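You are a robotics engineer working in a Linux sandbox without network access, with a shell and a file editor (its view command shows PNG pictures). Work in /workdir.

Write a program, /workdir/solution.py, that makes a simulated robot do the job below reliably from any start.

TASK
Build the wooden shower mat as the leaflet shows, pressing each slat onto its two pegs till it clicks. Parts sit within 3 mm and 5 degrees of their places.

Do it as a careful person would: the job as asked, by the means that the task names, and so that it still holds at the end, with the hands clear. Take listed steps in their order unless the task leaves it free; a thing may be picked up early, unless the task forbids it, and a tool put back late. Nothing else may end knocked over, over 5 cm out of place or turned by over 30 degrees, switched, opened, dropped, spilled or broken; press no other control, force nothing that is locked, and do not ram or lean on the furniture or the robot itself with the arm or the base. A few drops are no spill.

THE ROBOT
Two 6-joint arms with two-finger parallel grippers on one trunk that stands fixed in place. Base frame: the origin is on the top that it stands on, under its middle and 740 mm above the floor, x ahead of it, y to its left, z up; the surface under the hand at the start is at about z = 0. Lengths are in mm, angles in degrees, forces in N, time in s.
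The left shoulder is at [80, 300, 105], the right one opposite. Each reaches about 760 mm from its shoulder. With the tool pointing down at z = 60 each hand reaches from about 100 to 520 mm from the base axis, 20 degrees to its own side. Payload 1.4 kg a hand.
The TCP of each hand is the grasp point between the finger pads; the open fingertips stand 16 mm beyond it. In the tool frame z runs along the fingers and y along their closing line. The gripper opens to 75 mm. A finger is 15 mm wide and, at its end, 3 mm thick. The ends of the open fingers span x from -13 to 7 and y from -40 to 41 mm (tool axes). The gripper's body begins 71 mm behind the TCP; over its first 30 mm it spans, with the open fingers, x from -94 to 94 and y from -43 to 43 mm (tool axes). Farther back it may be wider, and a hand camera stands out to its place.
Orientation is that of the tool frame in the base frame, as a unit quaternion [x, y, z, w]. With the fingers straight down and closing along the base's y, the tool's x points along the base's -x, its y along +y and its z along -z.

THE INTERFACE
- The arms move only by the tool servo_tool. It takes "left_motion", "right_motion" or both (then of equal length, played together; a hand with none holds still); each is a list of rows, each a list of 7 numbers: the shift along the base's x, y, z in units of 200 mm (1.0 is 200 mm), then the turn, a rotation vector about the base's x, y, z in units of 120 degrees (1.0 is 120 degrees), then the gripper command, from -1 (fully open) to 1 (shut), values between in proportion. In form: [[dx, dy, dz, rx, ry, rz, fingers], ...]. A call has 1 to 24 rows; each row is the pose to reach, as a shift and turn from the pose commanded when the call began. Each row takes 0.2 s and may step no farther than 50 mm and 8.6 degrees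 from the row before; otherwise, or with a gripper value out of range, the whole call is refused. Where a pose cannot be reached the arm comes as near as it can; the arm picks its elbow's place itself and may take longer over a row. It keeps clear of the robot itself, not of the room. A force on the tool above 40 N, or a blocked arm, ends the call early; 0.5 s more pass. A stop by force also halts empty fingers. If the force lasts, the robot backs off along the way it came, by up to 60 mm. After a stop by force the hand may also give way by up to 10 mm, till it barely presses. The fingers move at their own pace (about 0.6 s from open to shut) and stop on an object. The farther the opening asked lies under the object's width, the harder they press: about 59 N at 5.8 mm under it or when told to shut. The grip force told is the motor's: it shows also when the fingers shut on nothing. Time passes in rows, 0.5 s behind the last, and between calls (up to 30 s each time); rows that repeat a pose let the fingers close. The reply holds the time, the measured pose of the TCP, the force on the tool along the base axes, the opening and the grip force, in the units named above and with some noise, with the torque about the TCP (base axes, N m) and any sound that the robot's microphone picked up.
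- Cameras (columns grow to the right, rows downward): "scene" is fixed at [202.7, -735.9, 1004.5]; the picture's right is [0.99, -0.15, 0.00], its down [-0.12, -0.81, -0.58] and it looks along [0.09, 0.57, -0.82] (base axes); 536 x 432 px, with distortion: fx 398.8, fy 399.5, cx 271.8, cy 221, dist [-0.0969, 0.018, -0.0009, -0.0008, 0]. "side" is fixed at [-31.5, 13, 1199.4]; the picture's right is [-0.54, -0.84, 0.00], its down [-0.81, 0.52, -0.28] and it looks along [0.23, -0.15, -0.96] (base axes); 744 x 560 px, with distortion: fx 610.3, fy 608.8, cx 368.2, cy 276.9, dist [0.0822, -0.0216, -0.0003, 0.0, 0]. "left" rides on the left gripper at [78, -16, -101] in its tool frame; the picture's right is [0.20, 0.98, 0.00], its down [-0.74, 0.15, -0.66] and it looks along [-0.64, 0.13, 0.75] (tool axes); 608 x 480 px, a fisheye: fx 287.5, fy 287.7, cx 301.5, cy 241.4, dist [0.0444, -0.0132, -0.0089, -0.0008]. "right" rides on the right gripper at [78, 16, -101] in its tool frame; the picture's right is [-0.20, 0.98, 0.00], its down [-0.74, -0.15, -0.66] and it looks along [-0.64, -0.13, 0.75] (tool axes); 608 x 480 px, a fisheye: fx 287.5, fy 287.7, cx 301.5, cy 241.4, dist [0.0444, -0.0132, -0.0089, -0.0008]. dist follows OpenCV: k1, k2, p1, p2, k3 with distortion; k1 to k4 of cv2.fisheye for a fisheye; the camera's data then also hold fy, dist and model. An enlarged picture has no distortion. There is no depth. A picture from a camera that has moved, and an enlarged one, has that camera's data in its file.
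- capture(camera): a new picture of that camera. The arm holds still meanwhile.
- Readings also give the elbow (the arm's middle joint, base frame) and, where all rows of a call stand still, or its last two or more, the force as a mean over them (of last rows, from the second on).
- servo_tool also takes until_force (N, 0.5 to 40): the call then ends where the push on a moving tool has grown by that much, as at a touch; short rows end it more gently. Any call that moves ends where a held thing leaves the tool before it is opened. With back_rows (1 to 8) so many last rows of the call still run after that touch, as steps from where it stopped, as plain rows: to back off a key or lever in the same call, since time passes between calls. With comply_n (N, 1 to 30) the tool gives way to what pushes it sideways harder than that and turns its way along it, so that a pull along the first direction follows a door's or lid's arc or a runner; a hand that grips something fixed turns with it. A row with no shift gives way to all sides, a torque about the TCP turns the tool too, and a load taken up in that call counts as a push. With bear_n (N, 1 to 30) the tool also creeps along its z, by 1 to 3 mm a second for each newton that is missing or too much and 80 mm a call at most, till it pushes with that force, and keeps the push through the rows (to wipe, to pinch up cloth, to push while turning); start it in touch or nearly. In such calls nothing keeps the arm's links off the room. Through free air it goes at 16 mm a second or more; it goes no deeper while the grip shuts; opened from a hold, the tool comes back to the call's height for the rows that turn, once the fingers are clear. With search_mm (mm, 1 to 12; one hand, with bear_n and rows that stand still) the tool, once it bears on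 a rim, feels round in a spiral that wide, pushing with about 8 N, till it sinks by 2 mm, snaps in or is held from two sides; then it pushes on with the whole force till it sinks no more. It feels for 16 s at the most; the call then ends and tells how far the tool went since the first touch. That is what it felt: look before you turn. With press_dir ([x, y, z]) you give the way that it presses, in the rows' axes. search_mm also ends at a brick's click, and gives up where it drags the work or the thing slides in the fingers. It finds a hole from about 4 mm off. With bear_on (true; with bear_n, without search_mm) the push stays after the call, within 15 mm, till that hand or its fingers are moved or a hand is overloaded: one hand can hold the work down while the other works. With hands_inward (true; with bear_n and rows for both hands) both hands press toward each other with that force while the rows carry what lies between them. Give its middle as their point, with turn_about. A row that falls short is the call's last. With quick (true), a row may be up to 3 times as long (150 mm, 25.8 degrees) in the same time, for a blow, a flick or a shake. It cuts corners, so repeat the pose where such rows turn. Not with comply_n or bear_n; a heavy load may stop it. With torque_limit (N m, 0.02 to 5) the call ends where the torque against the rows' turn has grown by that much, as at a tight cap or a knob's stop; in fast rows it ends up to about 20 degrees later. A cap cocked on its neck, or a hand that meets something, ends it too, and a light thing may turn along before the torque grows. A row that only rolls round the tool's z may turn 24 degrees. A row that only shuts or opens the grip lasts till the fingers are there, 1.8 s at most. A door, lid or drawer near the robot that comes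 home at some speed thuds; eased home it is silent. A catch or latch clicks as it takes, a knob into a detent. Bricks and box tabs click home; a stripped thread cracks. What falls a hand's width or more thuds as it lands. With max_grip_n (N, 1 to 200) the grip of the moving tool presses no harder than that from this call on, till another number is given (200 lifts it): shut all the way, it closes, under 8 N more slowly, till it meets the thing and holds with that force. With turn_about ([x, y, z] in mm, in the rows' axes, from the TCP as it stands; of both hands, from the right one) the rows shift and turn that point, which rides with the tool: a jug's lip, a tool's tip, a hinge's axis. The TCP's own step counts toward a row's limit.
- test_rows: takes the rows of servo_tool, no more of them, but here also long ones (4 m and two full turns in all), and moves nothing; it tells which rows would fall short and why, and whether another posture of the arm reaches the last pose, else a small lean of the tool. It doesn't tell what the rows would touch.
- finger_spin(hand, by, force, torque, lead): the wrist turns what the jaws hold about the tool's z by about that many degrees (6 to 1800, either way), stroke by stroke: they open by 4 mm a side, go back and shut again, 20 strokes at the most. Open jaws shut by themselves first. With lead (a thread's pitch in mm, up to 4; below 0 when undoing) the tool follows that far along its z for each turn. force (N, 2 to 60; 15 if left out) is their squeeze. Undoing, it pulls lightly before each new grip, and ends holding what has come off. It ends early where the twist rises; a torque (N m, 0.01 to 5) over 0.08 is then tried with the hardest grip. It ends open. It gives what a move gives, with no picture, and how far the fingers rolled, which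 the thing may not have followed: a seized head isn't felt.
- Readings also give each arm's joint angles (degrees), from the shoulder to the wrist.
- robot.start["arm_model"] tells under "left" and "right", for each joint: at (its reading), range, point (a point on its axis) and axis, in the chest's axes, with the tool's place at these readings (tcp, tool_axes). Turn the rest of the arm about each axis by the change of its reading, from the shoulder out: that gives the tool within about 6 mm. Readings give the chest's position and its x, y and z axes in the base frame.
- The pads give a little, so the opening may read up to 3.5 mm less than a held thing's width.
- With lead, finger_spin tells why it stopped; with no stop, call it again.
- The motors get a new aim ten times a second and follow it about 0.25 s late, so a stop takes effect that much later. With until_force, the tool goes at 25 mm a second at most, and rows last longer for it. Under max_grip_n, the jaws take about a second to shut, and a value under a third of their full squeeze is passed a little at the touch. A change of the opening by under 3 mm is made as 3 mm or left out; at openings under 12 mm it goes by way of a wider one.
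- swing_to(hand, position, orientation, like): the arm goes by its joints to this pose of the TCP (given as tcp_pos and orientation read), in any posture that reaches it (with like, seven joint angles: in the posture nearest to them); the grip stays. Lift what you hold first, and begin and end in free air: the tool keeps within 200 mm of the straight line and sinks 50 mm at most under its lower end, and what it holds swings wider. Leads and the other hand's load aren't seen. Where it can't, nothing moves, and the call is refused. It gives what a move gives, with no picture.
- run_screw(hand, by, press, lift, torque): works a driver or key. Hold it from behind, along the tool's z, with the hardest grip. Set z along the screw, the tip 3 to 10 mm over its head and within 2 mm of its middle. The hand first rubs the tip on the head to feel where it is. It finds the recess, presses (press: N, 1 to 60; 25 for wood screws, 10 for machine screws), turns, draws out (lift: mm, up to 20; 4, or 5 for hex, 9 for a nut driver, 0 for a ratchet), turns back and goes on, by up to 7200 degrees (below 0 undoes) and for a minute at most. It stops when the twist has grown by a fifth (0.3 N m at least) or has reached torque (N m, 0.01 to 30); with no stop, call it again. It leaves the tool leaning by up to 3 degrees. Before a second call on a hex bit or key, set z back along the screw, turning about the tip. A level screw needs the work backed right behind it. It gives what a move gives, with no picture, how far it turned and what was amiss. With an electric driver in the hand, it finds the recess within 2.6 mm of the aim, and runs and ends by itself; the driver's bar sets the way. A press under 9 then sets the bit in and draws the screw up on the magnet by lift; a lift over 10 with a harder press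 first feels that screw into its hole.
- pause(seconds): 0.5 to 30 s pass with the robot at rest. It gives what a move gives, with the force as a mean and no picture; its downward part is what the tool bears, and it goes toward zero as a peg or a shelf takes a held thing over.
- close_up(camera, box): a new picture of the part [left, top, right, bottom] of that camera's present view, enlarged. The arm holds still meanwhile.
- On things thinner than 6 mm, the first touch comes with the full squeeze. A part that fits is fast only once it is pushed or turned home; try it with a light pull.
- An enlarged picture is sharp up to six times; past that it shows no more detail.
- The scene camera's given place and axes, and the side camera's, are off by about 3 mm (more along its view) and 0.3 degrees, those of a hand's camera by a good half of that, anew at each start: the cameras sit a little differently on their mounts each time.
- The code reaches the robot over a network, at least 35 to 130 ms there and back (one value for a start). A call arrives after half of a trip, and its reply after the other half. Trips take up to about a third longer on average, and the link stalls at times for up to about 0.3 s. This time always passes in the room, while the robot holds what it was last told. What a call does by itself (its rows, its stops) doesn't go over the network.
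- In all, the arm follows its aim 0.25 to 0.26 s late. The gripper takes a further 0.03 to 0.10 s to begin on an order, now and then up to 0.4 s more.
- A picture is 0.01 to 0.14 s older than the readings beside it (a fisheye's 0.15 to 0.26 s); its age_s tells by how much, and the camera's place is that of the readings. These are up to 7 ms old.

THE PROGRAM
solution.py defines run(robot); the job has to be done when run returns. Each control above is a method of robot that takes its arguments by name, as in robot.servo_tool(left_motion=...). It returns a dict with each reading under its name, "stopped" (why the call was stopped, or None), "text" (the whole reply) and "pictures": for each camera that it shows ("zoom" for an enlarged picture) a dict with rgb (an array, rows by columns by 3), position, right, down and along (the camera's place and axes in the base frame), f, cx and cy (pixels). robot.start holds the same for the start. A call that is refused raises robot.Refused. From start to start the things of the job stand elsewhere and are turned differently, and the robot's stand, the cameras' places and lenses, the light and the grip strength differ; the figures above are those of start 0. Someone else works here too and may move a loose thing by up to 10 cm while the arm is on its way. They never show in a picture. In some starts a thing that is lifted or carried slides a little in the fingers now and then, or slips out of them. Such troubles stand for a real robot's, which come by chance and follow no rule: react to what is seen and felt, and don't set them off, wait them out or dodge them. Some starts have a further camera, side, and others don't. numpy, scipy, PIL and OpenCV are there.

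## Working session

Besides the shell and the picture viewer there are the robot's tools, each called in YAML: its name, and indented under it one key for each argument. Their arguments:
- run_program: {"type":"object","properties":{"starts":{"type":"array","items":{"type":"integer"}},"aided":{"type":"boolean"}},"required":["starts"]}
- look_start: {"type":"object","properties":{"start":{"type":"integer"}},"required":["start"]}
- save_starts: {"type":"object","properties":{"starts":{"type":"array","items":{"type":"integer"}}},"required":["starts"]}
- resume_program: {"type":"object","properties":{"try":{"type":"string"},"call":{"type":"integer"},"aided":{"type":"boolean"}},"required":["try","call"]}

Start 0 reads:
clock: 0.0
left_tcp_pos: [399.3, 292.7, 118.4]
left_orientation: [-0.005, 1.0, -0.01, 0.0]
left_ft_force: [-0.1, 0.2, 1.2]
left_ft_torque: [-0.03, -0.03, 0.01]
left_finger_gap: 75.0
left_grasp_force: 0.1
left_joint angles: [0.6, 25.0, 0.0, 75.5, 79.5, 88.9, 1.2]
left_elbow: [192.0, 299.1, 344.0]
right_tcp_pos: [400.5, -291.9, 123.2]
right_orientation: [0.004, 1.0, 0.01, -0.002]
right_ft_force: [0.1, -1.4, -0.5]
right_ft_torque: [0.03, -0.01, -0.03]
right_finger_gap: 75.0
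right_grasp_force: 0.0
right_joint angles: [0.7, 25.5, 0.0, 73.7, 80.9, 88.9, 1.1]
right_elbow: [193.8, -298.0, 343.0]
chest position: [-0.0, 0.1, 104.9]
chest axes: [[1.0, 0.0, 0.0], [0.0, 1.0, 0.0], [0.0, 0.0, 1.0]]
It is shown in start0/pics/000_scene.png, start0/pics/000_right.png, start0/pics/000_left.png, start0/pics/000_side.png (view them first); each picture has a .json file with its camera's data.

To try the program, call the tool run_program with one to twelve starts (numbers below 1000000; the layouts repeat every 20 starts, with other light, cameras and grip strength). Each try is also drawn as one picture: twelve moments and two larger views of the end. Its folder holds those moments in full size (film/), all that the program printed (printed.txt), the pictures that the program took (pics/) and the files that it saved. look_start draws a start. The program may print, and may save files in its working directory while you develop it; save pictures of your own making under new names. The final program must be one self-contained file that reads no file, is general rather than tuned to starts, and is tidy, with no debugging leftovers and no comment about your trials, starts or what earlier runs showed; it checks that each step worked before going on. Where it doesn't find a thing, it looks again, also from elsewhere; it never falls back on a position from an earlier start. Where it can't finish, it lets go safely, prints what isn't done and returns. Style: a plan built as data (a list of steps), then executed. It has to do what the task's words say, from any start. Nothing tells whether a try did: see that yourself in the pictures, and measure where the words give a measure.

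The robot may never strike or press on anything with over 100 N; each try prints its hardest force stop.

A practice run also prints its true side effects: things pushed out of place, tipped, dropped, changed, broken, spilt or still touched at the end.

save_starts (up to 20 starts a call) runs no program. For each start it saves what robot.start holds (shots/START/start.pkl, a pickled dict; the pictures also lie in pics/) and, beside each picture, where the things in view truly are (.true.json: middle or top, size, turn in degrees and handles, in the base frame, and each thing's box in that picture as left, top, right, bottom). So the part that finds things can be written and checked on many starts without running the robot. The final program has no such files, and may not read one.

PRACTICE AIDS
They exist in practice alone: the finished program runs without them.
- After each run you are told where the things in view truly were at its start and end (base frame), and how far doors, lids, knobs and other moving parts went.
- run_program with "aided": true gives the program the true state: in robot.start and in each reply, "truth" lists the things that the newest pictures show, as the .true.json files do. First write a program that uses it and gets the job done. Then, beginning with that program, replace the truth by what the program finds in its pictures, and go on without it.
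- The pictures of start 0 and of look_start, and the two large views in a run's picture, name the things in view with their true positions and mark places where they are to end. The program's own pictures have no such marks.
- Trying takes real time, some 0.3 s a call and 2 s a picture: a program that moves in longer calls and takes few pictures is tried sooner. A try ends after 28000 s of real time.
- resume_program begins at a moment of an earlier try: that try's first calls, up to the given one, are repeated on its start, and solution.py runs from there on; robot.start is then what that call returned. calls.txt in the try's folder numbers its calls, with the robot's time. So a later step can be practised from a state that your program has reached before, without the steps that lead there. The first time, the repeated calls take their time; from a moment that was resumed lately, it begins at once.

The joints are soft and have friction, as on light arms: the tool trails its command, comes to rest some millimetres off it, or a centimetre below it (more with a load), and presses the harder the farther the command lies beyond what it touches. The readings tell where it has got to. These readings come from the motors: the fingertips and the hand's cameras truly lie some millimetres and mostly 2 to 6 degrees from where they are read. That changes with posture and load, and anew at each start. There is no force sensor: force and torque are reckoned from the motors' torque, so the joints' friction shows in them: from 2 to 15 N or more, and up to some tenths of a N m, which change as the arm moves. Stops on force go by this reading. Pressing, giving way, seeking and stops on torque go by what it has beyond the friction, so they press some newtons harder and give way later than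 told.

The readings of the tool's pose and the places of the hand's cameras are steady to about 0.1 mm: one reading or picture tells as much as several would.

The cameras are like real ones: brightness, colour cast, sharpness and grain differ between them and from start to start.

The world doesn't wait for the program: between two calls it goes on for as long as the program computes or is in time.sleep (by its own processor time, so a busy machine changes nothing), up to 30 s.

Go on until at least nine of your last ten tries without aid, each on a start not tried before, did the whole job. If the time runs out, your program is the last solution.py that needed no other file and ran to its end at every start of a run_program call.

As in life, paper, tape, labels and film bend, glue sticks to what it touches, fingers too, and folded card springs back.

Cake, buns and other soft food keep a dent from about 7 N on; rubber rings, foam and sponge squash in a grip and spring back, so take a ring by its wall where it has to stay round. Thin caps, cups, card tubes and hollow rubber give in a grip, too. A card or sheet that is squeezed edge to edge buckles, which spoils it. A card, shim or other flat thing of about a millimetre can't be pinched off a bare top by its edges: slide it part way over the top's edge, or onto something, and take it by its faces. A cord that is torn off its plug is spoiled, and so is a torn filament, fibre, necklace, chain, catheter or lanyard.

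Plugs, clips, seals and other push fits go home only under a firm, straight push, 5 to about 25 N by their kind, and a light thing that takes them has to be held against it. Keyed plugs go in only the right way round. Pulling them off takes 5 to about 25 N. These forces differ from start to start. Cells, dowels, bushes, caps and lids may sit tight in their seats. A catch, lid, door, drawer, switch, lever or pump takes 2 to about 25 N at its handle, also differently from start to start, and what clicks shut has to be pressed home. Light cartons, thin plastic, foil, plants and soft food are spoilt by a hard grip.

```bash
cd /workdir; ls -laR . | head -60; for f in start0/pics/*.json; do echo $f; cat $f; echo; done
```

```text
.:
total 16
drwxr-xr-x  4 agent agent 4096 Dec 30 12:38 .
drwxr-xr-x 22 root  root  4096 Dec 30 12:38 ..
drwxr-xr-x  2 agent agent 4096 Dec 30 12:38 pics
drwxr-xr-x  3 agent agent 4096 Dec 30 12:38 start0

./pics:
total 8
drwxr-xr-x 2 agent agent 4096 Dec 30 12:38 .
drwxr-xr-x 4 agent agent 4096 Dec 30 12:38 ..

./start0:
total 12
drwxr-xr-x 3 agent agent 4096 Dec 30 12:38 .
drwxr-xr-x 4 agent agent 4096 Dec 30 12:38 ..
drwxr-xr-x 2 agent agent 4096 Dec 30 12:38 pics

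./start0/pics:
total 1640
drwxr-xr-x 2 agent agent   4096 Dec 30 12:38 .
drwxr-xr-x 3 agent agent   4096 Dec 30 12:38 ..
-rw-r--r-- 1 agent agent    274 Jan  1  1970 000_left.json
-rw-r--r-- 1 agent agent 419812 Jan  1  1970 000_left.png
-rw-r--r-- 1 agent agent    275 Jan  1  1970 000_right.json
-rw-r--r-- 1 agent agent 345571 Jan  1  1970 000_right.png
-rw-r--r-- 1 agent agent    276 Jan  1  1970 000_scene.json
-rw-r--r-- 1 agent agent 329451 Jan  1  1970 000_scene.png
-rw-r--r-- 1 agent agent    272 Jan  1  1970 000_side.json
-rw-r--r-- 1 agent agent 551091 Jan  1  1970 000_side.png
start0/pics/000_left.json
{"position": [321.2, 276.8, 219.6], "right": [-0.2124, 0.9771, -0.0169], "down": [0.7372, 0.1716, 0.6536], "along": [0.6414, 0.1264, -0.7567], "f": 287.5, "cx": 301.5, "cy": 241.4, "fy": 287.7, "dist": [0.0444, -0.0132, -0.0089, -0.0008], "model": "fisheye", "age_s": 0.205}
start0/pics/000_right.json
{"position": [323.2, -277.8, 225.5], "right": [0.2113, 0.9772, 0.0188], "down": [0.7391, -0.1723, 0.6512], "along": [0.6396, -0.1237, -0.7587], "f": 287.5, "cx": 301.5, "cy": 241.4, "fy": 287.7, "dist": [0.0444, -0.0132, -0.0089, -0.0008], "model": "fisheye", "age_s": 0.255}
start0/pics/000_scene.json
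{"position": [202.7, -735.9, 1004.5], "right": [0.9884, -0.1518, 0.0], "down": [-0.1241, -0.8081, -0.5758], "along": [0.0874, 0.5692, -0.8176], "f": 398.8, "cx": 271.8, "cy": 221.0, "fy": 399.5, "dist": [-0.0969, 0.018, -0.0009, -0.0008, 0], "model": "radial", "age_s": 0.039}
start0/pics/000_side.json
{"position": [-31.5, 13.0, 1199.4], "right": [-0.5429, -0.8398, 0.0], "down": [-0.8073, 0.5219, -0.2755], "along": [0.2314, -0.1496, -0.9613], "f": 610.3, "cx": 368.2, "cy": 276.9, "fy": 608.8, "dist": [0.0822, -0.0216, -0.0003, 0.0, 0], "model": "radial", "age_s": 0.024}
```

View /workdir/start0/pics/000_scene.png

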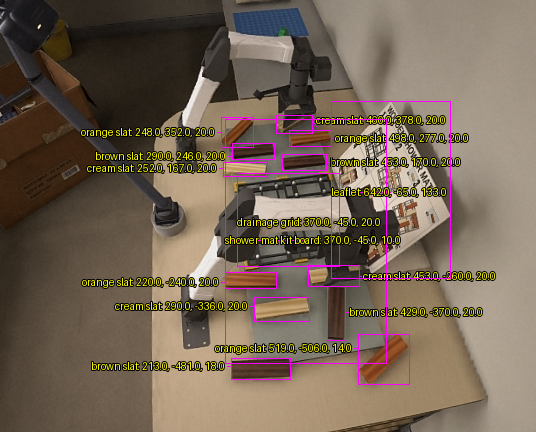

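View /workdir/start0/pics/000_side.png

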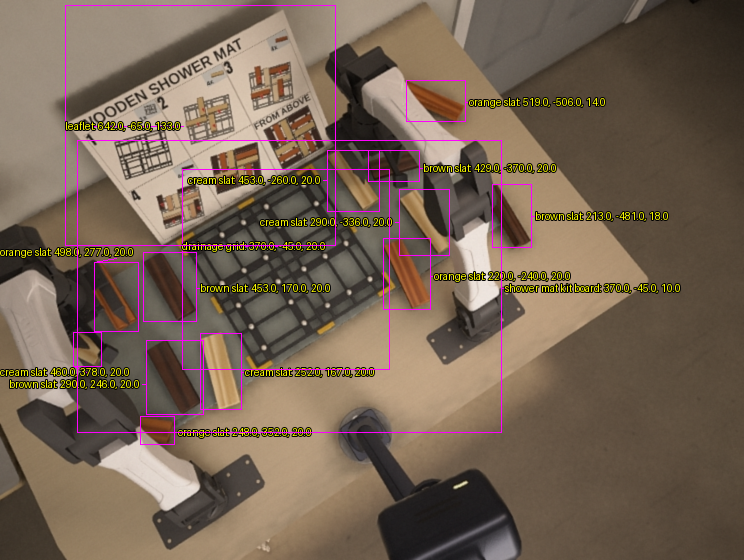

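View /workdir/start0/pics/000_left.png

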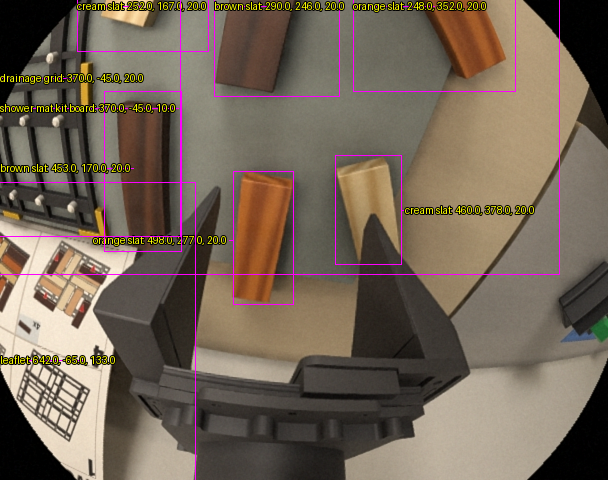

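View /workdir/start0/pics/000_right.png

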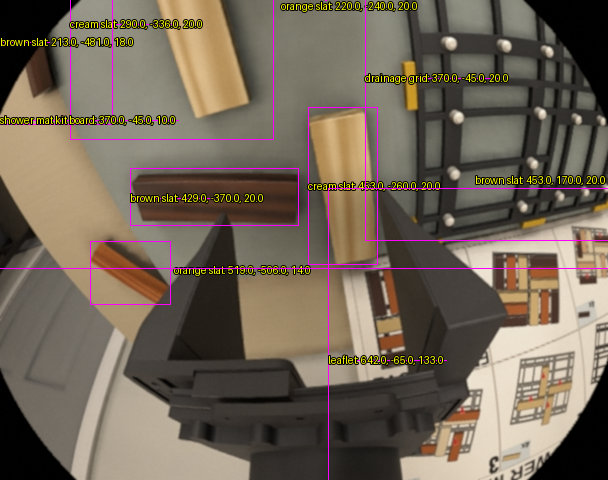

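save_starts:
  starts: [0,1,2,3,4,5,6,7,8,9,10,11,12,13,14,15,16,17,18,19]

```text
shots/0: start.pkl, pics/000_scene.true.json, pics/000_right.true.json, pics/000_left.true.json, pics/000_side.true.json
shots/1: start.pkl, pics/000_scene.true.json, pics/000_right.true.json, pics/000_left.true.json, pics/000_side.true.json
shots/2: start.pkl, pics/000_scene.true.json, pics/000_right.true.json, pics/000_left.true.json, pics/000_side.true.json
shots/3: start.pkl, pics/000_scene.true.json, pics/000_right.true.json, pics/000_left.true.json, pics/000_side.true.json
shots/4: start.pkl, pics/000_scene.true.json, pics/000_right.true.json, pics/000_left.true.json, pics/000_side.true.json
shots/5: start.pkl, pics/000_scene.true.json, pics/000_right.true.json, pics/000_left.true.json, pics/000_side.true.json
shots/6: start.pkl, pics/000_scene.true.json, pics/000_right.true.json, pics/000_left.true.json, pics/000_side.true.json
shots/7: start.pkl, pics/000_scene.true.json, pics/000_right.true.json, pics/000_left.true.json, pics/000_side.true.json
shots/8: start.pkl, pics/000_scene.true.json, pics/000_right.true.json, pics/000_left.true.json, pics/000_side.true.json
shots/9: start.pkl, pics/000_scene.true.json, pics/000_right.true.json, pics/000_left.true.json, pics/000_side.true.json
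shots/10: start.pkl, pics/000_scene.true.json, pics/000_right.true.json, pics/000_left.true.json, pics/000_side.true.json
shots/11: start.pkl, pics/000_scene.true.json, pics/000_right.true.json, pics/000_left.true.json, pics/000_side.true.json
shots/12: start.pkl, pics/000_scene.true.json, pics/000_right.true.json, pics/000_left.true.json, pics/000_side.true.json
shots/13: start.pkl, pics/000_scene.true.json, pics/000_right.true.json, pics/000_left.true.json, pics/000_side.true.json
shots/14: start.pkl, pics/000_scene.true.json, pics/000_right.true.json, pics/000_left.true.json, pics/000_side.true.json
shots/15: start.pkl, pics/000_scene.true.json, pics/000_right.true.json, pics/000_left.true.json, pics/000_side.true.json
shots/16: start.pkl, pics/000_scene.true.json, pics/000_right.true.json, pics/000_left.true.json, pics/000_side.true.json
shots/17: start.pkl, pics/000_scene.true.json, pics/000_right.true.json, pics/000_left.true.json, pics/000_side.true.json
shots/18: start.pkl, pics/000_scene.true.json, pics/000_right.true.json, pics/000_left.true.json, pics/000_side.true.json
shots/19: start.pkl, pics/000_scene.true.json, pics/000_right.true.json, pics/000_left.true.json, pics/000_side.true.json
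```

```bash
cd /workdir; ls -la . ; nproc; free -g; python3 -c "import cv2, scipy, numpy; print(cv2.__version__, scipy.__version__, numpy.__version__)"; python3 --version; pip list 2>/dev/null | head -50
```

```text
total 20
drwxr-xr-x  5 agent agent 4096 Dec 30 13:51 .
drwxr-xr-x 22 root  root  4096 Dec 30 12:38 ..
drwxr-xr-x  2 agent agent 4096 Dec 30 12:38 pics
drwxr-xr-x 22 agent agent 4096 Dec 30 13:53 shots
drwxr-xr-x  3 agent agent 4096 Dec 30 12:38 start0
2
               total        used        free      shared  buff/cache   available
Mem:               3           0           3           0           0           3
Swap:              0           0           0
4.12.0 1.16.1 2.3.5
Python 3.13.15
```

```bash
cd /workdir; ls shots/0 shots/0/pics; python3 -c "
import pickle,json
s=pickle.load(open('shots/0/start.pkl','rb'))
for k,v in s.items():
    if k=='pictures':
        for c,p in v.items(): print(c,{a:(b.shape if a=='rgb' else b) for a,b in p.items()})
    else: print(k,':',v)
"; cat shots/0/pics/000_side.true.json; for i in $(seq 0 19); do echo $i $(ls shots/$i/pics/*.png | xargs -n1 basename); done
```

```text
shots/0:
pics
start.pkl

shots/0/pics:
000_left.json
000_left.png
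000_left.true.json
000_right.json
000_right.png
000_right.true.json
000_scene.json
000_scene.png
000_scene.true.json
000_side.json
000_side.png
000_side.true.json
stopped : None
text : clock: 0.0
left_tcp_pos: [399.3, 292.7, 118.4]
left_orientation: [-0.005, 1.0, -0.01, 0.0]
left_ft_force: [-0.1, 0.2, 1.2]
left_ft_torque: [-0.03, -0.03, 0.01]
left_finger_gap: 75.0
left_grasp_force: 0.1
left_joint angles: [0.6, 25.0, 0.0, 75.5, 79.5, 88.9, 1.2]
left_elbow: [192.0, 299.1, 344.0]
right_tcp_pos: [400.5, -291.9, 123.2]
right_orientation: [0.004, 1.0, 0.01, -0.002]
right_ft_force: [0.1, -1.4, -0.5]
right_ft_torque: [0.03, -0.01, -0.03]
right_finger_gap: 75.0
right_grasp_force: 0.0
right_joint angles: [0.7, 25.5, 0.0, 73.7, 80.9, 88.9, 1.1]
right_elbow: [193.8, -298.0, 343.0]
chest position: [-0.0, 0.1, 104.9]
chest axes: [[1.0, 0.0, 0.0], [0.0, 1.0, 0.0], [0.0, 0.0, 1.0]]
clock : 0.0
left_tcp_pos : [399.3, 292.7, 118.4]
left_orientation : [-0.005, 1.0, -0.01, 0.0]
left_ft_force : [-0.1, 0.2, 1.2]
left_ft_torque : [-0.03, -0.03, 0.01]
left_finger_gap : 75.0
left_grasp_force : 0.1
left_joint angles : [0.6, 25.0, 0.0, 75.5, 79.5, 88.9, 1.2]
left_elbow : [192.0, 299.1, 344.0]
right_tcp_pos : [400.5, -291.9, 123.2]
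right_orientation : [0.004, 1.0, 0.01, -0.002]
right_ft_force : [0.1, -1.4, -0.5]
right_ft_torque : [0.03, -0.01, -0.03]
right_finger_gap : 75.0
right_grasp_force : 0.0
right_joint angles : [0.7, 25.5, 0.0, 73.7, 80.9, 88.9, 1.1]
right_elbow : [193.8, -298.0, 343.0]
chest position : [-0.0, 0.1, 104.9]
chest axes : [[1.0, 0.0, 0.0], [0.0, 1.0, 0.0], [0.0, 0.0, 1.0]]
scene {'position': array([ 202.7, -735.9, 1004.5]), 'right': array([ 0.9884, -0.1518,  0.    ]), 'down': array([-0.1241, -0.8081, -0.5758]), 'along': array([ 0.0874,  0.5692, -0.8176]), 'f': 398.8, 'cx': 271.8, 'cy': 221.0, 'fy': 399.5, 'dist': array([-0.0969,  0.018 , -0.0009, -0.0008,  0.    ]), 'model': 'radial', 'age_s': 0.039, 'rgb': (432, 536, 3)}
right {'position': array([ 323.2, -277.8,  225.5]), 'right': array([0.2113, 0.9772, 0.0188]), 'down': array([ 0.7391, -0.1723,  0.6512]), 'along': array([ 0.6396, -0.1237, -0.7587]), 'f': 287.5, 'cx': 301.5, 'cy': 241.4, 'fy': 287.7, 'dist': array([ 0.0444, -0.0132, -0.0089, -0.0008]), 'model': 'fisheye', 'age_s': 0.255, 'rgb': (480, 608, 3)}
left {'position': array([321.2, 276.8, 219.6]), 'right': array([-0.2124,  0.9771, -0.0169]), 'down': array([0.7372, 0.1716, 0.6536]), 'along': array([ 0.6414,  0.1264, -0.7567]), 'f': 287.5, 'cx': 301.5, 'cy': 241.4, 'fy': 287.7, 'dist': array([ 0.0444, -0.0132, -0.0089, -0.0008]), 'model': 'fisheye', 'age_s': 0.205, 'rgb': (480, 608, 3)}
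side {'position': array([ -31.5,   13. , 1199.4]), 'right': array([-0.5429, -0.8398,  0.    ]), 'down': array([-0.8073,  0.5219, -0.2755]), 'along': array([ 0.2314, -0.1496, -0.9613]), 'f': 610.3, 'cx': 368.2, 'cy': 276.9, 'fy': 608.8, 'dist': array([ 0.0822, -0.0216, -0.0003,  0.    ,  0.    ]), 'model': 'radial', 'age_s': 0.024, 'rgb': (560, 744, 3)}
arm_model : {'left': {'at': [0.57, 24.99, 0.0, 75.46, 79.54, 88.94, 1.16], 'range': [[-148.0, 173.0], [-88.0, 118.0], [0.0, 0.0], [2.0, 175.0], [-88.0, 88.0], [2.0, 178.0], [-118.0, 118.0]], 'point': [[60.0, 300.0, -40.9], [80.0, 299.8, 0.0], [80.0, 299.8, 0.0], [191.5, 298.7, 239.3], [443.3, 296.2, 253.9], [482.8, 295.8, 179.9], [443.3, 295.5, 144.6]], 'axis': [[0.0, 0.0, -1.0], [0.0099, 1.0, 0.0], [0.0, 0.0, 0.0], [0.0099, 1.0, 0.0], [0.0099, 1.0, 0.0], [1.0, -0.0099, 0.0], [0.0002, 0.0185, 0.9998]], 'slides': [False, False, False, False, False, False, False], 'tcp': [399.3, 292.7, 13.6], 'tool_axes': [[-0.9999, -0.0103, 0.0004], [-0.0103, 0.9998, -0.0185], [-0.0002, -0.0185, -0.9998]]}, 'right': {'at': [0.66, 25.52, 0.0, 73.7, 80.93, 88.92, 1.13], 'range': [[-148.0, 173.0], [-88.0, 118.0], [0.0, 0.0], [2.0, 175.0], [-88.0, 88.0], [2.0, 178.0], [-118.0, 118.0]], 'point': [[60.0, -300.0, -40.9], [80.0, -299.7, 0.0], [80.0, -299.7, 0.0], [193.7, -298.4, 238.3], [445.1, -295.5, 258.3], [484.5, -295.1, 184.2], [444.9, -294.9, 149.0]], 'axis': [[0.0, 0.0, 1.0], [-0.0115, 0.9999, 0.0], [0.0, 0.0, 0.0], [-0.0115, 0.9999, 0.0], [-0.0115, 0.9999, 0.0], [-0.9999, -0.0115, 0.0024], [-0.0026, 0.0188, -0.9998]], 'slides': [False, False, False, False, False, False, False], 'tcp': [400.5, -292.1, 18.1], 'tool_axes': [[-1.0, 0.0082, 0.0028], [0.0083, 0.9998, 0.0188], [-0.0026, 0.0188, -0.9998]]}}
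{"time_s": 0.0, "things": [{"name": "cream slat", "centre": [252.0, 167.0, 20.0], "size": [140.0, 40.0, 16.0], "yaw": -14.0, "tilt": 0, "foot_top_z": [12.0, 28.0], "box": [200, 333, 241, 409]}, {"name": "cream slat", "centre": [290.0, -336.0, 20.0], "size": [140.0, 40.0, 16.0], "yaw": 0.0, "tilt": 0, "foot_top_z": [12.0, 28.0], "box": [399, 189, 449, 255]}, {"name": "cream slat", "centre": [460.0, 378.0, 20.0], "size": [140.0, 40.0, 16.0], "yaw": 31.0, "tilt": 0, "foot_top_z": [12.0, 28.0], "box": [73, 332, 101, 366]}, {"name": "cream slat", "centre": [453.0, -260.0, 20.0], "size": [140.0, 40.0, 16.0], "yaw": 0.0, "tilt": 0, "foot_top_z": [12.0, 28.0], "box": [327, 150, 379, 211]}, {"name": "orange slat", "centre": [248.0, 352.0, 20.0], "size": [140.0, 40.0, 16.0], "yaw": -131.0, "tilt": 0, "foot_top_z": [12.0, 28.0], "box": [140, 416, 174, 444]}, {"name": "orange slat", "centre": [220.0, -240.0, 20.0], "size": [140.0, 40.0, 16.0], "yaw": 171.0, "tilt": 0, "foot_top_z": [12.0, 28.0], "box": [383, 238, 430, 309]}, {"name": "orange slat", "centre": [498.0, 277.0, 20.0], "size": [140.0, 40.0, 16.0], "yaw": -178.0, "tilt": 0, "foot_top_z": [12.0, 28.0], "box": [94, 262, 138, 331]}, {"name": "orange slat", "centre": [519.0, -506.0, 14.0], "size": [140.0, 40.0, 16.0], "yaw": 30.0, "tilt": 19, "foot_top_z": [0.0, 28.0], "box": [406, 80, 465, 121]}, {"name": "brown slat", "centre": [290.0, 246.0, 20.0], "size": [140.0, 40.0, 16.0], "yaw": 0.0, "tilt": 0, "foot_top_z": [12.0, 28.0], "box": [146, 340, 203, 414]}, {"name": "brown slat", "centre": [213.0, -481.0, 18.0], "size": [140.0, 40.0, 16.0], "yaw": 173.0, "tilt": 36, "foot_top_z": [0.0, 36.0], "box": [492, 184, 531, 247]}, {"name": "brown slat", "centre": [453.0, 170.0, 20.0], "size": [140.0, 40.0, 16.0], "yaw": 0.0, "tilt":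 0, "foot_top_z": [12.0, 28.0], "box": [143, 252, 196, 321]}, {"name": "brown slat", "centre": [429.0, -370.0, 20.0], "size": [140.0, 40.0, 16.0], "yaw": -105.0, "tilt": 0, "foot_top_z": [12.0, 28.0], "box": [368, 150, 419, 181]}, {"name": "drainage grid", "centre": [370.0, -45.0, 20.0], "size": [304.0, 304.0, 16.0], "yaw": -90.0, "tilt": 0, "foot_top_z": [12.0, 28.0], "box": [182, 169, 389, 369]}, {"name": "shower mat kit board", "centre": [370.0, -45.0, 10.0], "size": [860.0, 330.0, 20.0], "yaw": -90.0, "tilt": 0, "foot_top_z": [0.0, 20.0], "box": [77, 140, 501, 432]}, {"name": "leaflet", "centre": [642.0, -65.0, 133.0], "size": [420.0, 193.0, 265.0], "yaw": -90.0, "tilt": 0, "foot_top_z": [0.0, 265.0], "box": [65, 5, 335, 245]}]}0 000_left.png 000_right.png 000_scene.png 000_side.png
1 000_left.png 000_right.png 000_scene.png 000_side.png
2 000_left.png 000_right.png 000_scene.png 000_side.png
3 000_left.png 000_right.png 000_scene.png 000_side.png
4 000_left.png 000_right.png 000_scene.png 000_side.png
5 000_left.png 000_right.png 000_scene.png 000_side.png
6 000_left.png 000_right.png 000_scene.png 000_side.png
7 000_left.png 000_right.png 000_scene.png 000_side.png
8 000_left.png 000_right.png 000_scene.png 000_side.png
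9 000_left.png 000_right.png 000_scene.png 000_side.png
10 000_left.png 000_right.png 000_scene.png 000_side.png
11 000_left.png 000_right.png 000_scene.png 000_side.png
12 000_left.png 000_right.png 000_scene.png 000_side.png
13 000_left.png 000_right.png 000_scene.png 000_side.png
14 000_left.png 000_right.png 000_scene.png 000_side.png
15 000_left.png 000_right.png 000_scene.png 000_side.png
16 000_left.png 000_right.png 000_scene.png 000_side.png
17 000_left.png 000_right.png 000_scene.png 000_side.png
18 000_left.png 000_right.png 000_scene.png 000_side.png
19 000_left.png 000_right.png 000_scene.png 000_side.png
```

```bash
cd /workdir; mkdir -p v; cat > summ.py <<'E'
import pickle,json,glob,numpy as np
def truth(i):
    d={}
    for f in glob.glob(f'shots/{i}/pics/*.true.json'):
        for t in json.load(open(f))['things']:
            d[(t['name'],tuple(t['centre']))]=t
    return list(d.values())
if __name__=='__main__':
  for i in range(20):
    s=pickle.load(open(f'shots/{i}/start.pkl','rb'))
    T=truth(i)
    print('==',i,s['left_tcp_pos'],s['right_tcp_pos'],s['chest position'],'n',len(T), {c:(p['rgb'].shape[:2],p['f'],list(p['position'])) for c,p in s['pictures'].items() if c in('scene','side')})
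    print('   ',' | '.join(f"{t['name'][:6]} {t['centre'][0]:.0f},{t['centre'][1]:.0f},{t['centre'][2]:.0f} y{t['yaw']:.0f}"+(f" t{t['tilt']}" if t['tilt'] else '') for t in sorted(T,key=lambda t:t['name'])))
E
python3 summ.py | sed 's/np.float64//g'
```

```text
== 0 [399.3, 292.7, 118.4] [400.5, -291.9, 123.2] [-0.0, 0.1, 104.9] n 15 {'scene': ((432, 536), 398.8, [(202.7), (-735.9), (1004.5)]), 'side': ((560, 744), 610.3, [(-31.5), (13.0), (1199.4)])}
    brown  290,246,20 y0 | brown  213,-481,18 y173 t36 | brown  453,170,20 y0 | brown  429,-370,20 y-105 | cream  252,167,20 y-14 | cream  290,-336,20 y0 | cream  460,378,20 y31 | cream  453,-260,20 y0 | draina 370,-45,20 y-90 | leafle 642,-65,133 y-90 | orange 248,352,20 y-131 | orange 220,-240,20 y171 | orange 498,277,20 y-178 | orange 519,-506,14 y30 t19 | shower 370,-45,10 y-90
== 1 [400.0, 292.7, 115.0] [399.8, -292.4, 121.9] [-0.1, -0.1, 105.1] n 15 {'scene': ((432, 536), 373.3, [(606.6), (717.6), (844.9)]), 'side': ((560, 744), 746.7, [(-362.3), (-1063.6), (609.1)])}
    brown  290,296,20 y0 | brown  243,-391,20 y2 | brown  453,220,20 y0 | brown  518,-284,20 y163 | cream  290,220,20 y0 | cream  230,-291,20 y-11 | cream  510,439,19 y153 t13 | cream  453,-210,20 y0 | draina 370,5,20 y-90 | leafle 642,12,133 y-90 | orange 212,437,20 y21 t16 | orange 243,-208,20 y179 | orange 487,330,20 y-177 | orange 474,-377,20 y17 | shower 370,5,10 y-90
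== 2 [400.6, 292.3, 115.4] [400.7, -293.8, 123.0] [0.1, -0.2, 105.0] n 15 {'scene': ((432, 536), 532.5, [(-698.4), (-968.2), (1280.9)]), 'side': ((560, 744), 564.3, [(5.7), (-163.6), (1159.3)])}
    brown  214,326,20 y-128 | brown  227,-424,20 y163 | brown  453,220,20 y0 | brown  453,-286,20 y0 | cream  290,220,20 y0 | cream  349,-392,20 y-80 | cream  515,450,18 y47 t9 | cream  453,-210,20 y0 | draina 370,5,20 y-90 | leafle 650,45,133 y-90 | orange 361,417,20 y-9 | orange 290,-210,20 y0 | orange 453,296,20 y0 | orange 536,-405,20 y-174 t10 | shower 370,5,10 y-90
== 3 [398.5, 292.2, 120.4] [397.5, -292.7, 126.2] [-0.1, 0.2, 105.0] n 15 {'scene': ((432, 536), 532.5, [(-636.3), (-993.3), (1343.5)]), 'side': ((560, 744), 602.9, [(482.3), (167.7), (1522.0)])}
    brown  240,305,20 y-178 | brown  220,-372,20 y-1 | brown  453,220,20 y0 | brown  453,-286,20 y0 | cream  290,220,20 y0 | cream  290,-286,20 y0 | cream  488,402,20 y-98 | cream  453,-210,20 y0 | draina 370,5,20 y-90 | leafle 640,5,133 y-90 | orange 357,395,20 y-18 | orange 236,-203,20 y-19 | orange 453,296,20 y0 | orange 432,-416,20 y-128 | shower 370,5,10 y-90
== 4 [400.6, 291.6, 115.2] [399.6, -292.8, 123.0] [0.1, -0.0, 104.8] n 15 {'scene': ((432, 536), 532.5, [(-390.7), (-1005.9), (1469.9)]), 'side': ((560, 744), 575.6, [(64.6), (-262.8), (1149.8)])}
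    brown  342,330,20 y94 | brown  319,-423,20 y-6 | brown  453,220,20 y0 | brown  453,-286,20 y0 | cream  290,220,20 y0 | cream  244,-277,20 y-8 | cream  458,417,20 y80 | cream  453,-210,20 y0 | draina 370,5,20 y-90 | leafle 640,5,133 y-90 | orange 217,391,20 y31 | orange 290,-210,20 y0 | orange 453,296,20 y0 | orange 504,-409,20 y-137 | shower 370,5,10 y-90
== 5 [399.7, 291.7, 115.4] [399.4, -292.2, 122.1] [-0.1, -0.1, 105.2] n 15 {'scene': ((432, 536), 451.2, [(-92.0), (-581.0), (971.1)]), 'side': ((560, 744), 543.6, [(-53.6), (247.2), (1119.6)])}
    brown  240,246,20 y0 | brown  401,-488,16 y-175 t19 | brown  403,170,20 y0 | brown  403,-336,20 y0 | cream  240,170,20 y0 | cream  240,-336,20 y0 | cream  395,372,20 y-60 | cream  403,-260,20 y0 | draina 320,-45,20 y-90 | leafle 594,-20,133 y-90 | orange 248,388,20 y-121 t10 | orange 240,-260,20 y0 | orange 403,246,20 y0 | orange 403,-412,20 y0 | shower 320,-45,10 y-90
== 6 [399.3, 292.3, 115.1] [399.8, -291.7, 122.9] [-0.1, -0.1, 105.1] n 15 {'scene': ((432, 536), 532.5, [(-505.1), (-1361.1), (1081.5)]), 'side': ((560, 744), 615.3, [(-0.5), (-33.8), (1170.4)])}
    brown  240,246,20 y0 | brown  216,-481,19 y-31 t12 | brown  403,170,20 y0 | brown  403,-336,20 y0 | cream  240,170,20 y0 | cream  240,-336,20 y0 | cream  476,361,20 y-134 | cream  403,-260,20 y0 | draina 320,-45,20 y-90 | leafle 590,-45,133 y-90 | orange 251,375,20 y-85 | orange 234,-234,20 y-176 | orange 403,246,20 y0 | orange 450,-447,20 y132 | shower 320,-45,10 y-90
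== 7 [398.7, 291.6, 116.2] [399.6, -293.0, 122.9] [0.0, -0.0, 105.3] n 15 {'scene': ((432, 536), 532.5, [(-104.3), (1005.1), (1056.6)]), 'side': ((560, 744), 616.0, [(-4.0), (-202.8), (1193.7)])}
    brown  290,246,20 y0 | brown  212,-467,20 y-28 | brown  453,170,20 y0 | brown  453,-336,20 y0 | cream  290,170,20 y0 | cream  280,-302,20 y96 | cream  478,394,19 y118 t9 | cream  453,-260,20 y0 | draina 370,-45,20 y-90 | leafle 644,-73,133 y-91 | orange 290,322,20 y0 | orange 470,-491,17 y-19 t12 | orange 453,246,20 y0 | orange 453,-412,20 y0 | shower 370,-45,10 y-90
== 8 [398.8, 292.3, 115.3] [400.9, -293.2, 122.4] [-0.2, -0.0, 104.8] n 15 {'scene': ((432, 536), 403.7, [(51.5), (617.4), (915.8)]), 'side': ((560, 744), 746.7, [(-64.4), (80.2), (1490.3)])}
    brown  223,298,20 y166 | brown  240,-420,20 y0 | brown  453,220,20 y0 | brown  453,-286,20 y0 | cream  290,220,20 y0 | cream  290,-286,20 y0 | cream  482,422,20 y-3 | cream  453,-210,20 y0 | draina 370,5,20 y-90 | leafle 640,5,133 y-90 | orange 236,397,20 y177 | orange 248,-226,20 y175 | orange 462,289,20 y178 | orange 445,-431,19 y-69 t9 | shower 370,5,10 y-90
== 9 [398.9, 292.2, 116.3] [399.1, -292.7, 123.4] [0.1, -0.1, 105.1] n 15 {'scene': ((432, 536), 405.3, [(-144.6), (572.9), (835.9)]), 'side': ((560, 744), 746.7, [(556.1), (-25.8), (1529.1)])}
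    brown  195,251,19 y-166 t8 | brown  385,-438,18 y108 t8 | brown  453,220,20 y0 | brown  531,-308,20 y40 | cream  457,448,17 y-169 t15 | cream  290,-286,20 y0 | cream  509,369,20 y174 | cream  453,-210,20 y0 | draina 370,5,20 y-90 | leafle 640,5,133 y-90 | orange 255,440,19 y149 t12 | orange 300,-195,20 y-178 | orange 453,296,20 y0 | orange 233,-441,15 y-7 t24 | shower 370,5,10 y-90
== 10 [398.3, 291.9, 115.5] [399.4, -292.5, 122.8] [-0.1, -0.0, 104.9] n 15 {'scene': ((432, 536), 532.5, [(528.2), (-1112.9), (1577.1)]), 'side': ((560, 744), 599.2, [(-11.1), (-133.4), (1126.7)])}
    brown  290,196,20 y0 | brown  246,-534,19 y-36 t11 | brown  453,120,20 y0 | brown  453,-386,20 y0 | cream  282,96,20 y3 | cream  251,-398,20 y-173 | cream  483,342,19 y-39 t11 | cream  453,-310,20 y0 | draina 370,-95,20 y-90 | leafle 640,-95,133 y-90 | orange 305,331,20 y-51 | orange 267,-315,20 y-164 | orange 525,200,20 y-6 | orange 509,-466,20 y168 | shower 370,-95,10 y-90
== 11 [398.8, 292.5, 115.4] [399.3, -291.7, 122.7] [-0.2, -0.2, 105.0] n 15 {'scene': ((432, 536), 487.6, [(19.2), (937.9), (1234.3)]), 'side': ((560, 744), 746.7, [(-126.3), (381.3), (1464.0)])}
    brown  290,396,20 y0 | brown  278,-300,20 y-136 | brown  453,320,20 y0 | brown  453,-186,20 y0 | cream  274,469,20 y9 | cream  301,-152,20 y103 | cream  486,528,20 y80 | cream  453,-110,20 y0 | draina 370,105,20 y-90 | leafle 646,98,133 y-90 | orange 236,541,17 y0 t32 | orange 413,-366,14 y-25 t8 | orange 453,396,20 y0 | orange 453,-262,20 y0 | shower 370,105,10 y-90
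== 12 [399.6, 291.8, 110.1] [398.8, -291.6, 121.9] [0.0, -0.1, 105.0] n 15 {'scene': ((432, 536), 532.5, [(-366.6), (-987.7), (1519.6)]), 'side': ((560, 744), 559.0, [(369.8), (-172.9), (1176.1)])}
    brown  389,444,17 y0 t28 | brown  288,-408,20 y-90 | brown  403,220,20 y0 | brown  430,-297,20 y1 | cream  240,220,20 y0 | cream  240,-286,20 y0 | cream  403,372,20 y0 | cream  403,-210,20 y0 | draina 320,5,20 y-90 | leafle 590,5,133 y-90 | orange 237,401,20 y-83 | orange 240,-210,20 y0 | orange 403,296,20 y0 | orange 411,-436,18 y73 t8 | shower 320,5,10 y-90
== 13 [222.2, 505.1, 114.5] [399.1, -292.4, 122.3] [0.0, -0.2, 105.1] n 14 {'scene': ((432, 536), 532.5, [(-355.8), (-1185.6), (1197.2)]), 'side': ((560, 744), 695.2, [(0.7), (32.5), (1158.6)])}
    brown  216,404,20 y-5 | brown  318,-308,20 y60 | brown  453,320,20 y0 | brown  453,-186,20 y0 | cream  290,320,20 y0 | cream  223,-244,20 y98 | cream  437,533,20 y139 | cream  453,-110,20 y0 | draina 370,105,20 y-90 | orange 231,510,20 y-135 | orange 290,-110,20 y0 | orange 472,402,20 y-8 | orange 493,-302,20 y137 | shower 370,105,10 y-90
== 14 [400.1, 291.2, 114.5] [399.6, -292.5, 122.5] [0.1, 0.0, 105.0] n 15 {'scene': ((432, 536), 396.7, [(-23.0), (631.8), (959.6)]), 'side': ((560, 744), 536.2, [(150.6), (102.7), (1194.9)])}
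    brown  228,302,20 y-165 | brown  226,-355,20 y2 | brown  453,220,20 y0 | brown  426,-419,20 y-177 | cream  290,220,20 y0 | cream  290,-286,20 y0 | cream  440,400,20 y-136 | cream  407,-218,20 y-5 | draina 370,5,20 y-90 | leafle 645,-19,133 y-89 | orange 269,447,18 y101 t8 | orange 216,-201,20 y18 | orange 453,296,20 y0 | orange 453,-362,20 y0 | shower 370,5,10 y-90
== 15 [395.2, 292.4, 123.2] [400.2, -293.2, 122.1] [-0.1, -0.1, 104.8] n 15 {'scene': ((432, 536), 345.0, [(572.5), (748.4), (915.0)]), 'side': ((560, 744), 746.7, [(-141.0), (332.6), (1423.5)])}
    brown  290,396,20 y0 | brown  316,-287,20 y18 | brown  453,320,20 y0 | brown  453,-186,20 y0 | cream  290,320,20 y0 | cream  235,-180,20 y13 | cream  522,532,20 y100 | cream  453,-110,20 y0 | draina 370,105,20 y-90 | leafle 640,105,133 y-90 | orange 289,501,20 y46 | orange 290,-110,20 y0 | orange 529,401,20 y175 | orange 491,-260,20 y163 | shower 370,105,10 y-90
== 16 [399.0, 292.1, 115.3] [400.2, -291.8, 122.2] [-0.1, -0.1, 105.0] n 15 {'scene': ((432, 536), 532.5, [(-307.0), (-965.2), (1546.1)]), 'side': ((560, 744), 552.6, [(289.0), (-156.7), (1196.5)])}
    brown  290,296,20 y0 | brown  297,-415,20 y162 | brown  453,220,20 y0 | brown  453,-286,20 y0 | cream  255,232,20 y-178 | cream  240,-290,20 y-14 | cream  418,402,20 y20 | cream  453,-210,20 y0 | draina 370,5,20 y-90 | leafle 647,-10,133 y-90 | orange 207,402,20 y36 | orange 290,-210,20 y0 | orange 453,296,20 y0 | orange 520,-390,20 y-122 | shower 370,5,10 y-90
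== 17 [400.4, 293.1, 114.3] [400.4, -292.4, 121.9] [0.2, 0.1, 105.2] n 15 {'scene': ((432, 536), 532.5, [(-635.6), (889.6), (1423.2)]), 'side': ((560, 744), 746.7, [(-129.5), (-45.2), (1495.2)])}
    brown  286,345,20 y-142 | brown  230,-434,19 y82 t9 | brown  453,220,20 y0 | brown  453,-286,20 y0 | cream  290,220,20 y0 | cream  290,-286,20 y0 | cream  489,447,18 y-121 t8 | cream  453,-210,20 y0 | draina 370,5,20 y-90 | leafle 644,17,133 y-91 | orange 245,448,16 y-174 t18 | orange 290,-210,20 y0 | orange 453,296,20 y0 | orange 428,-414,20 y-72 | shower 370,5,10 y-90
== 18 [398.8, 293.3, 116.3] [399.9, -293.2, 122.4] [-0.0, 0.0, 105.0] n 15 {'scene': ((432, 536), 532.4, [(-186.0), (756.6), (1167.2)]), 'side': ((560, 744), 600.4, [(94.3), (-37.5), (1150.2)])}
    brown  290,296,20 y0 | brown  212,-195,20 y174 | brown  453,220,20 y0 | brown  407,-430,18 y-6 t23 | cream  290,220,20 y0 | cream  290,-286,20 y0 | cream  413,363,20 y-175 | cream  453,-210,20 y0 | draina 370,5,20 y-90 | leafle 643,-25,133 y-90 | orange 201,403,19 y-176 t9 | orange 475,-282,20 y172 | orange 453,296,20 y0 | orange 453,-362,20 y0 | shower 370,5,10 y-90
== 19 [398.2, 292.8, 119.5] [399.1, -292.3, 125.6] [-0.1, -0.2, 105.1] n 15 {'scene': ((432, 536), 532.5, [(-322.5), (-694.8), (1190.7)]), 'side': ((560, 744), 746.7, [(-251.6), (-18.0), (1454.6)])}
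    brown  290,296,20 y0 | brown  516,-393,20 y107 | brown  453,220,20 y0 | brown  453,-286,20 y0 | cream  290,220,20 y0 | cream  290,-286,20 y0 | cream  475,438,20 y-79 t9 | cream  453,-210,20 y0 | draina 370,5,20 y-90 | leafle 644,7,133 y-91 | orange 215,397,20 y-162 | orange 220,-201,20 y5 | orange 453,296,20 y0 | orange 430,-391,20 y95 | shower 370,5,10 y-90
```

```bash
cd /workdir; cat > mont.py <<'E'
import pickle,cv2,numpy as np,sys
def mont(ims,cols,w=None):
    h=max(i.shape[0] for i in ims); w=max(i.shape[1] for i in ims)
    rows=(len(ims)+cols-1)//cols
    M=np.zeros((rows*h,cols*w,3),np.uint8)
    for k,i in enumerate(ims):
        M[(k//cols)*h:(k//cols)*h+i.shape[0],(k%cols)*w:(k%cols)*w+i.shape[1]]=i
    return M
if __name__=='__main__':
  S=[pickle.load(open(f'shots/{i}/start.pkl','rb')) for i in range(20)]
  for cam in ('side','scene'):
    for a in range(0,20,6):
        ims=[]
        for i in range(a,min(a+6,20)):
            im=S[i]['pictures'][cam]['rgb'][:,:,::-1].copy()
            cv2.putText(im,str(i),(5,25),0,0.9,(0,255,0),2); ims.append(im)
        cv2.imwrite(f'v/{cam}{a}.png',mont(ims,3))
E
python3 mont.py
```

```text
(no output)
```

View /workdir/v/side0.png

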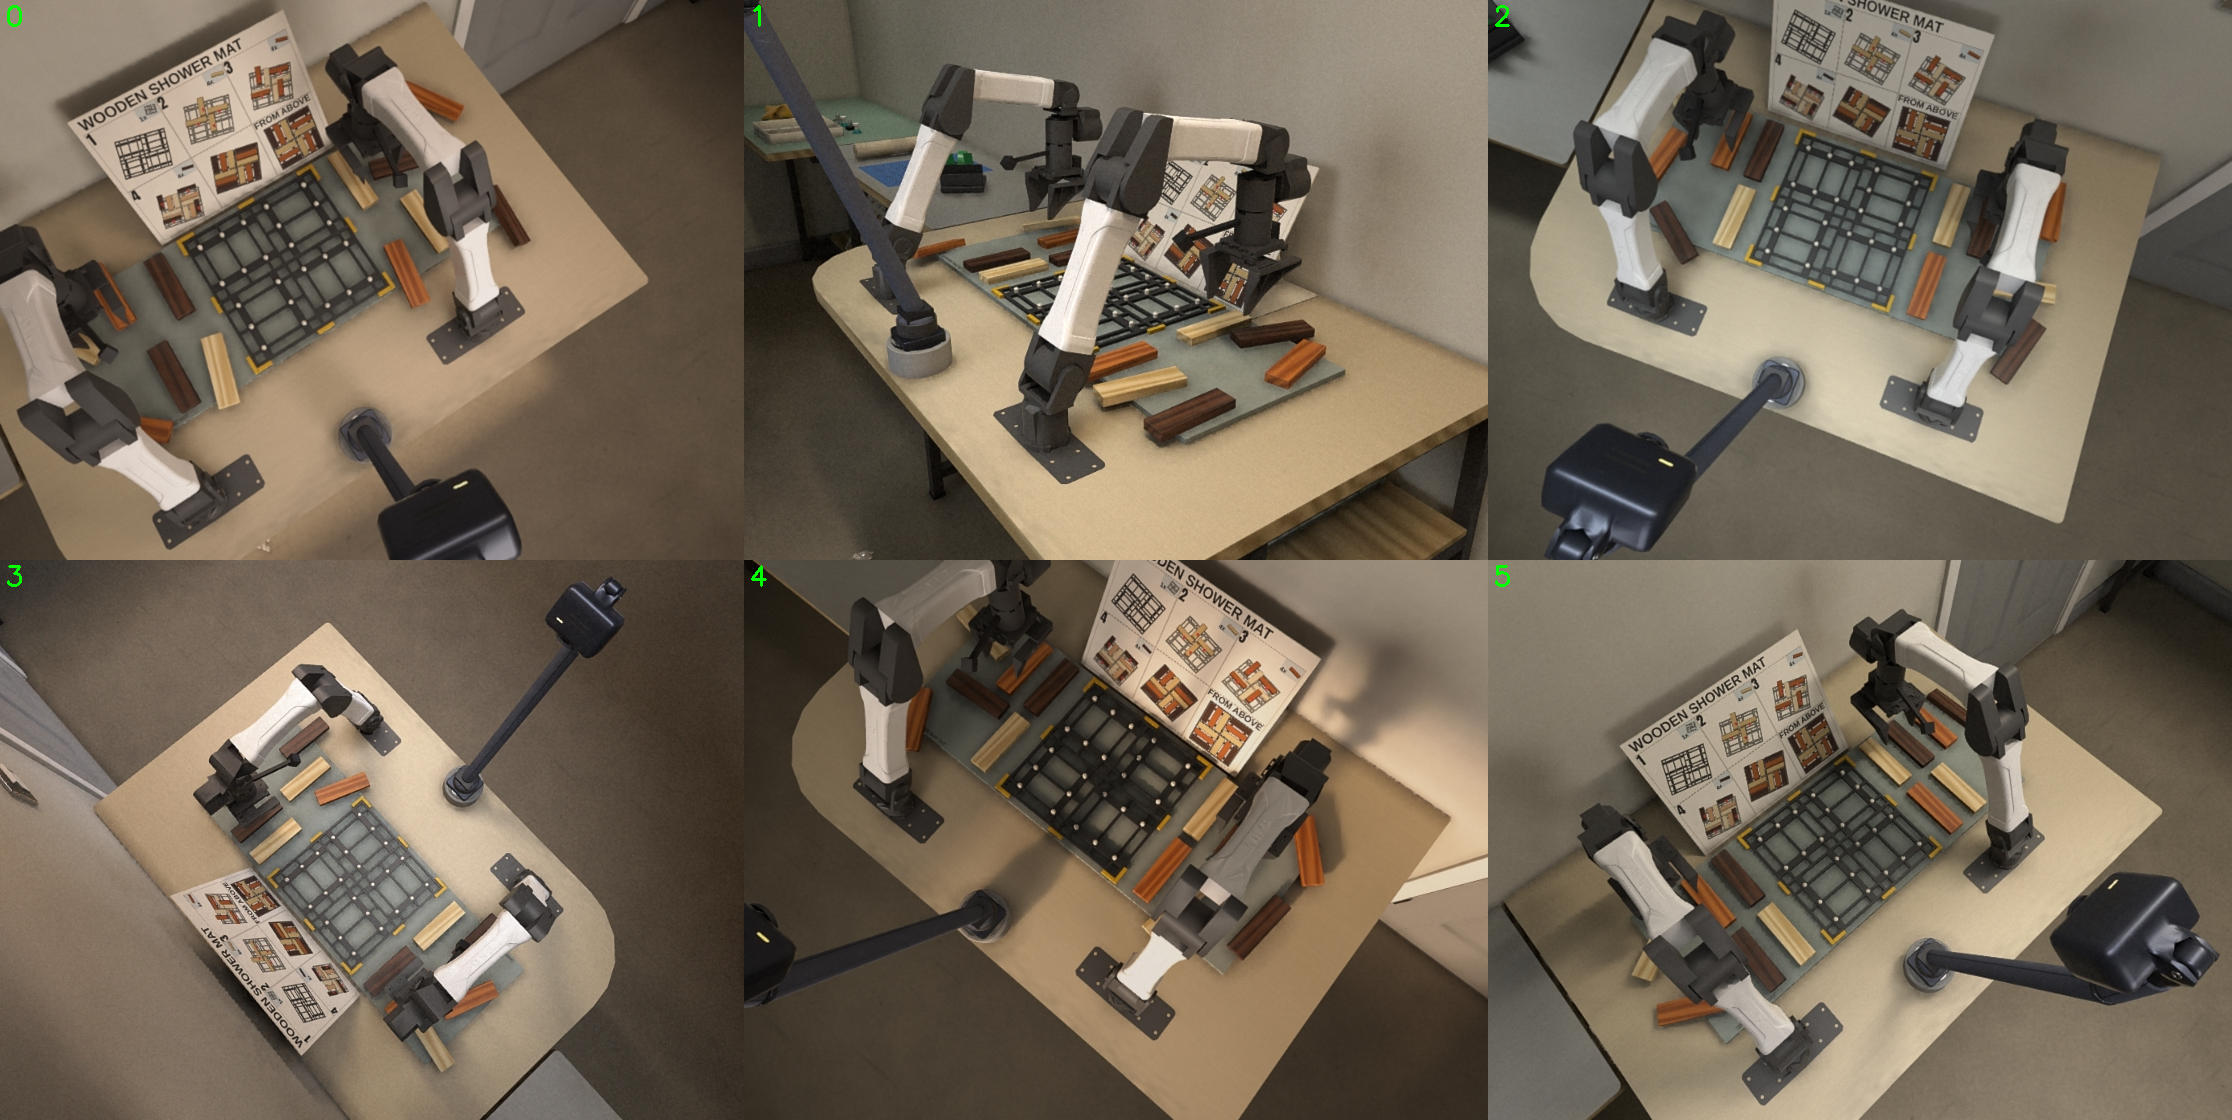

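```bash
cd /workdir; cat > solution.py <<'E'
import numpy as np, pickle
def run(robot):
    out=[]
    for cam,box in [('side',[60,0,340,250]),('side',[170,160,400,380]),('side',[240,95,340,185]),('side',[170,55,250,145]),('side',[230,30,320,120]),('side',[140,160,230,240]),('side',[190,130,280,210]),('side',[130,310,260,430]),('right',[400,0,608,240])]:
        r=robot.close_up(camera=cam,box=box)
        out.append(r)
        print(r['text'])
        print({k:(v.shape if k=='rgb' else v) for k,v in r['pictures']['zoom'].items()})
    pickle.dump(out,open('zooms.pkl','wb'))
    print(robot.start.get('truth'))
    print([m for m in dir(robot) if not m.startswith('_')])
E
```

```text
(no output)
```

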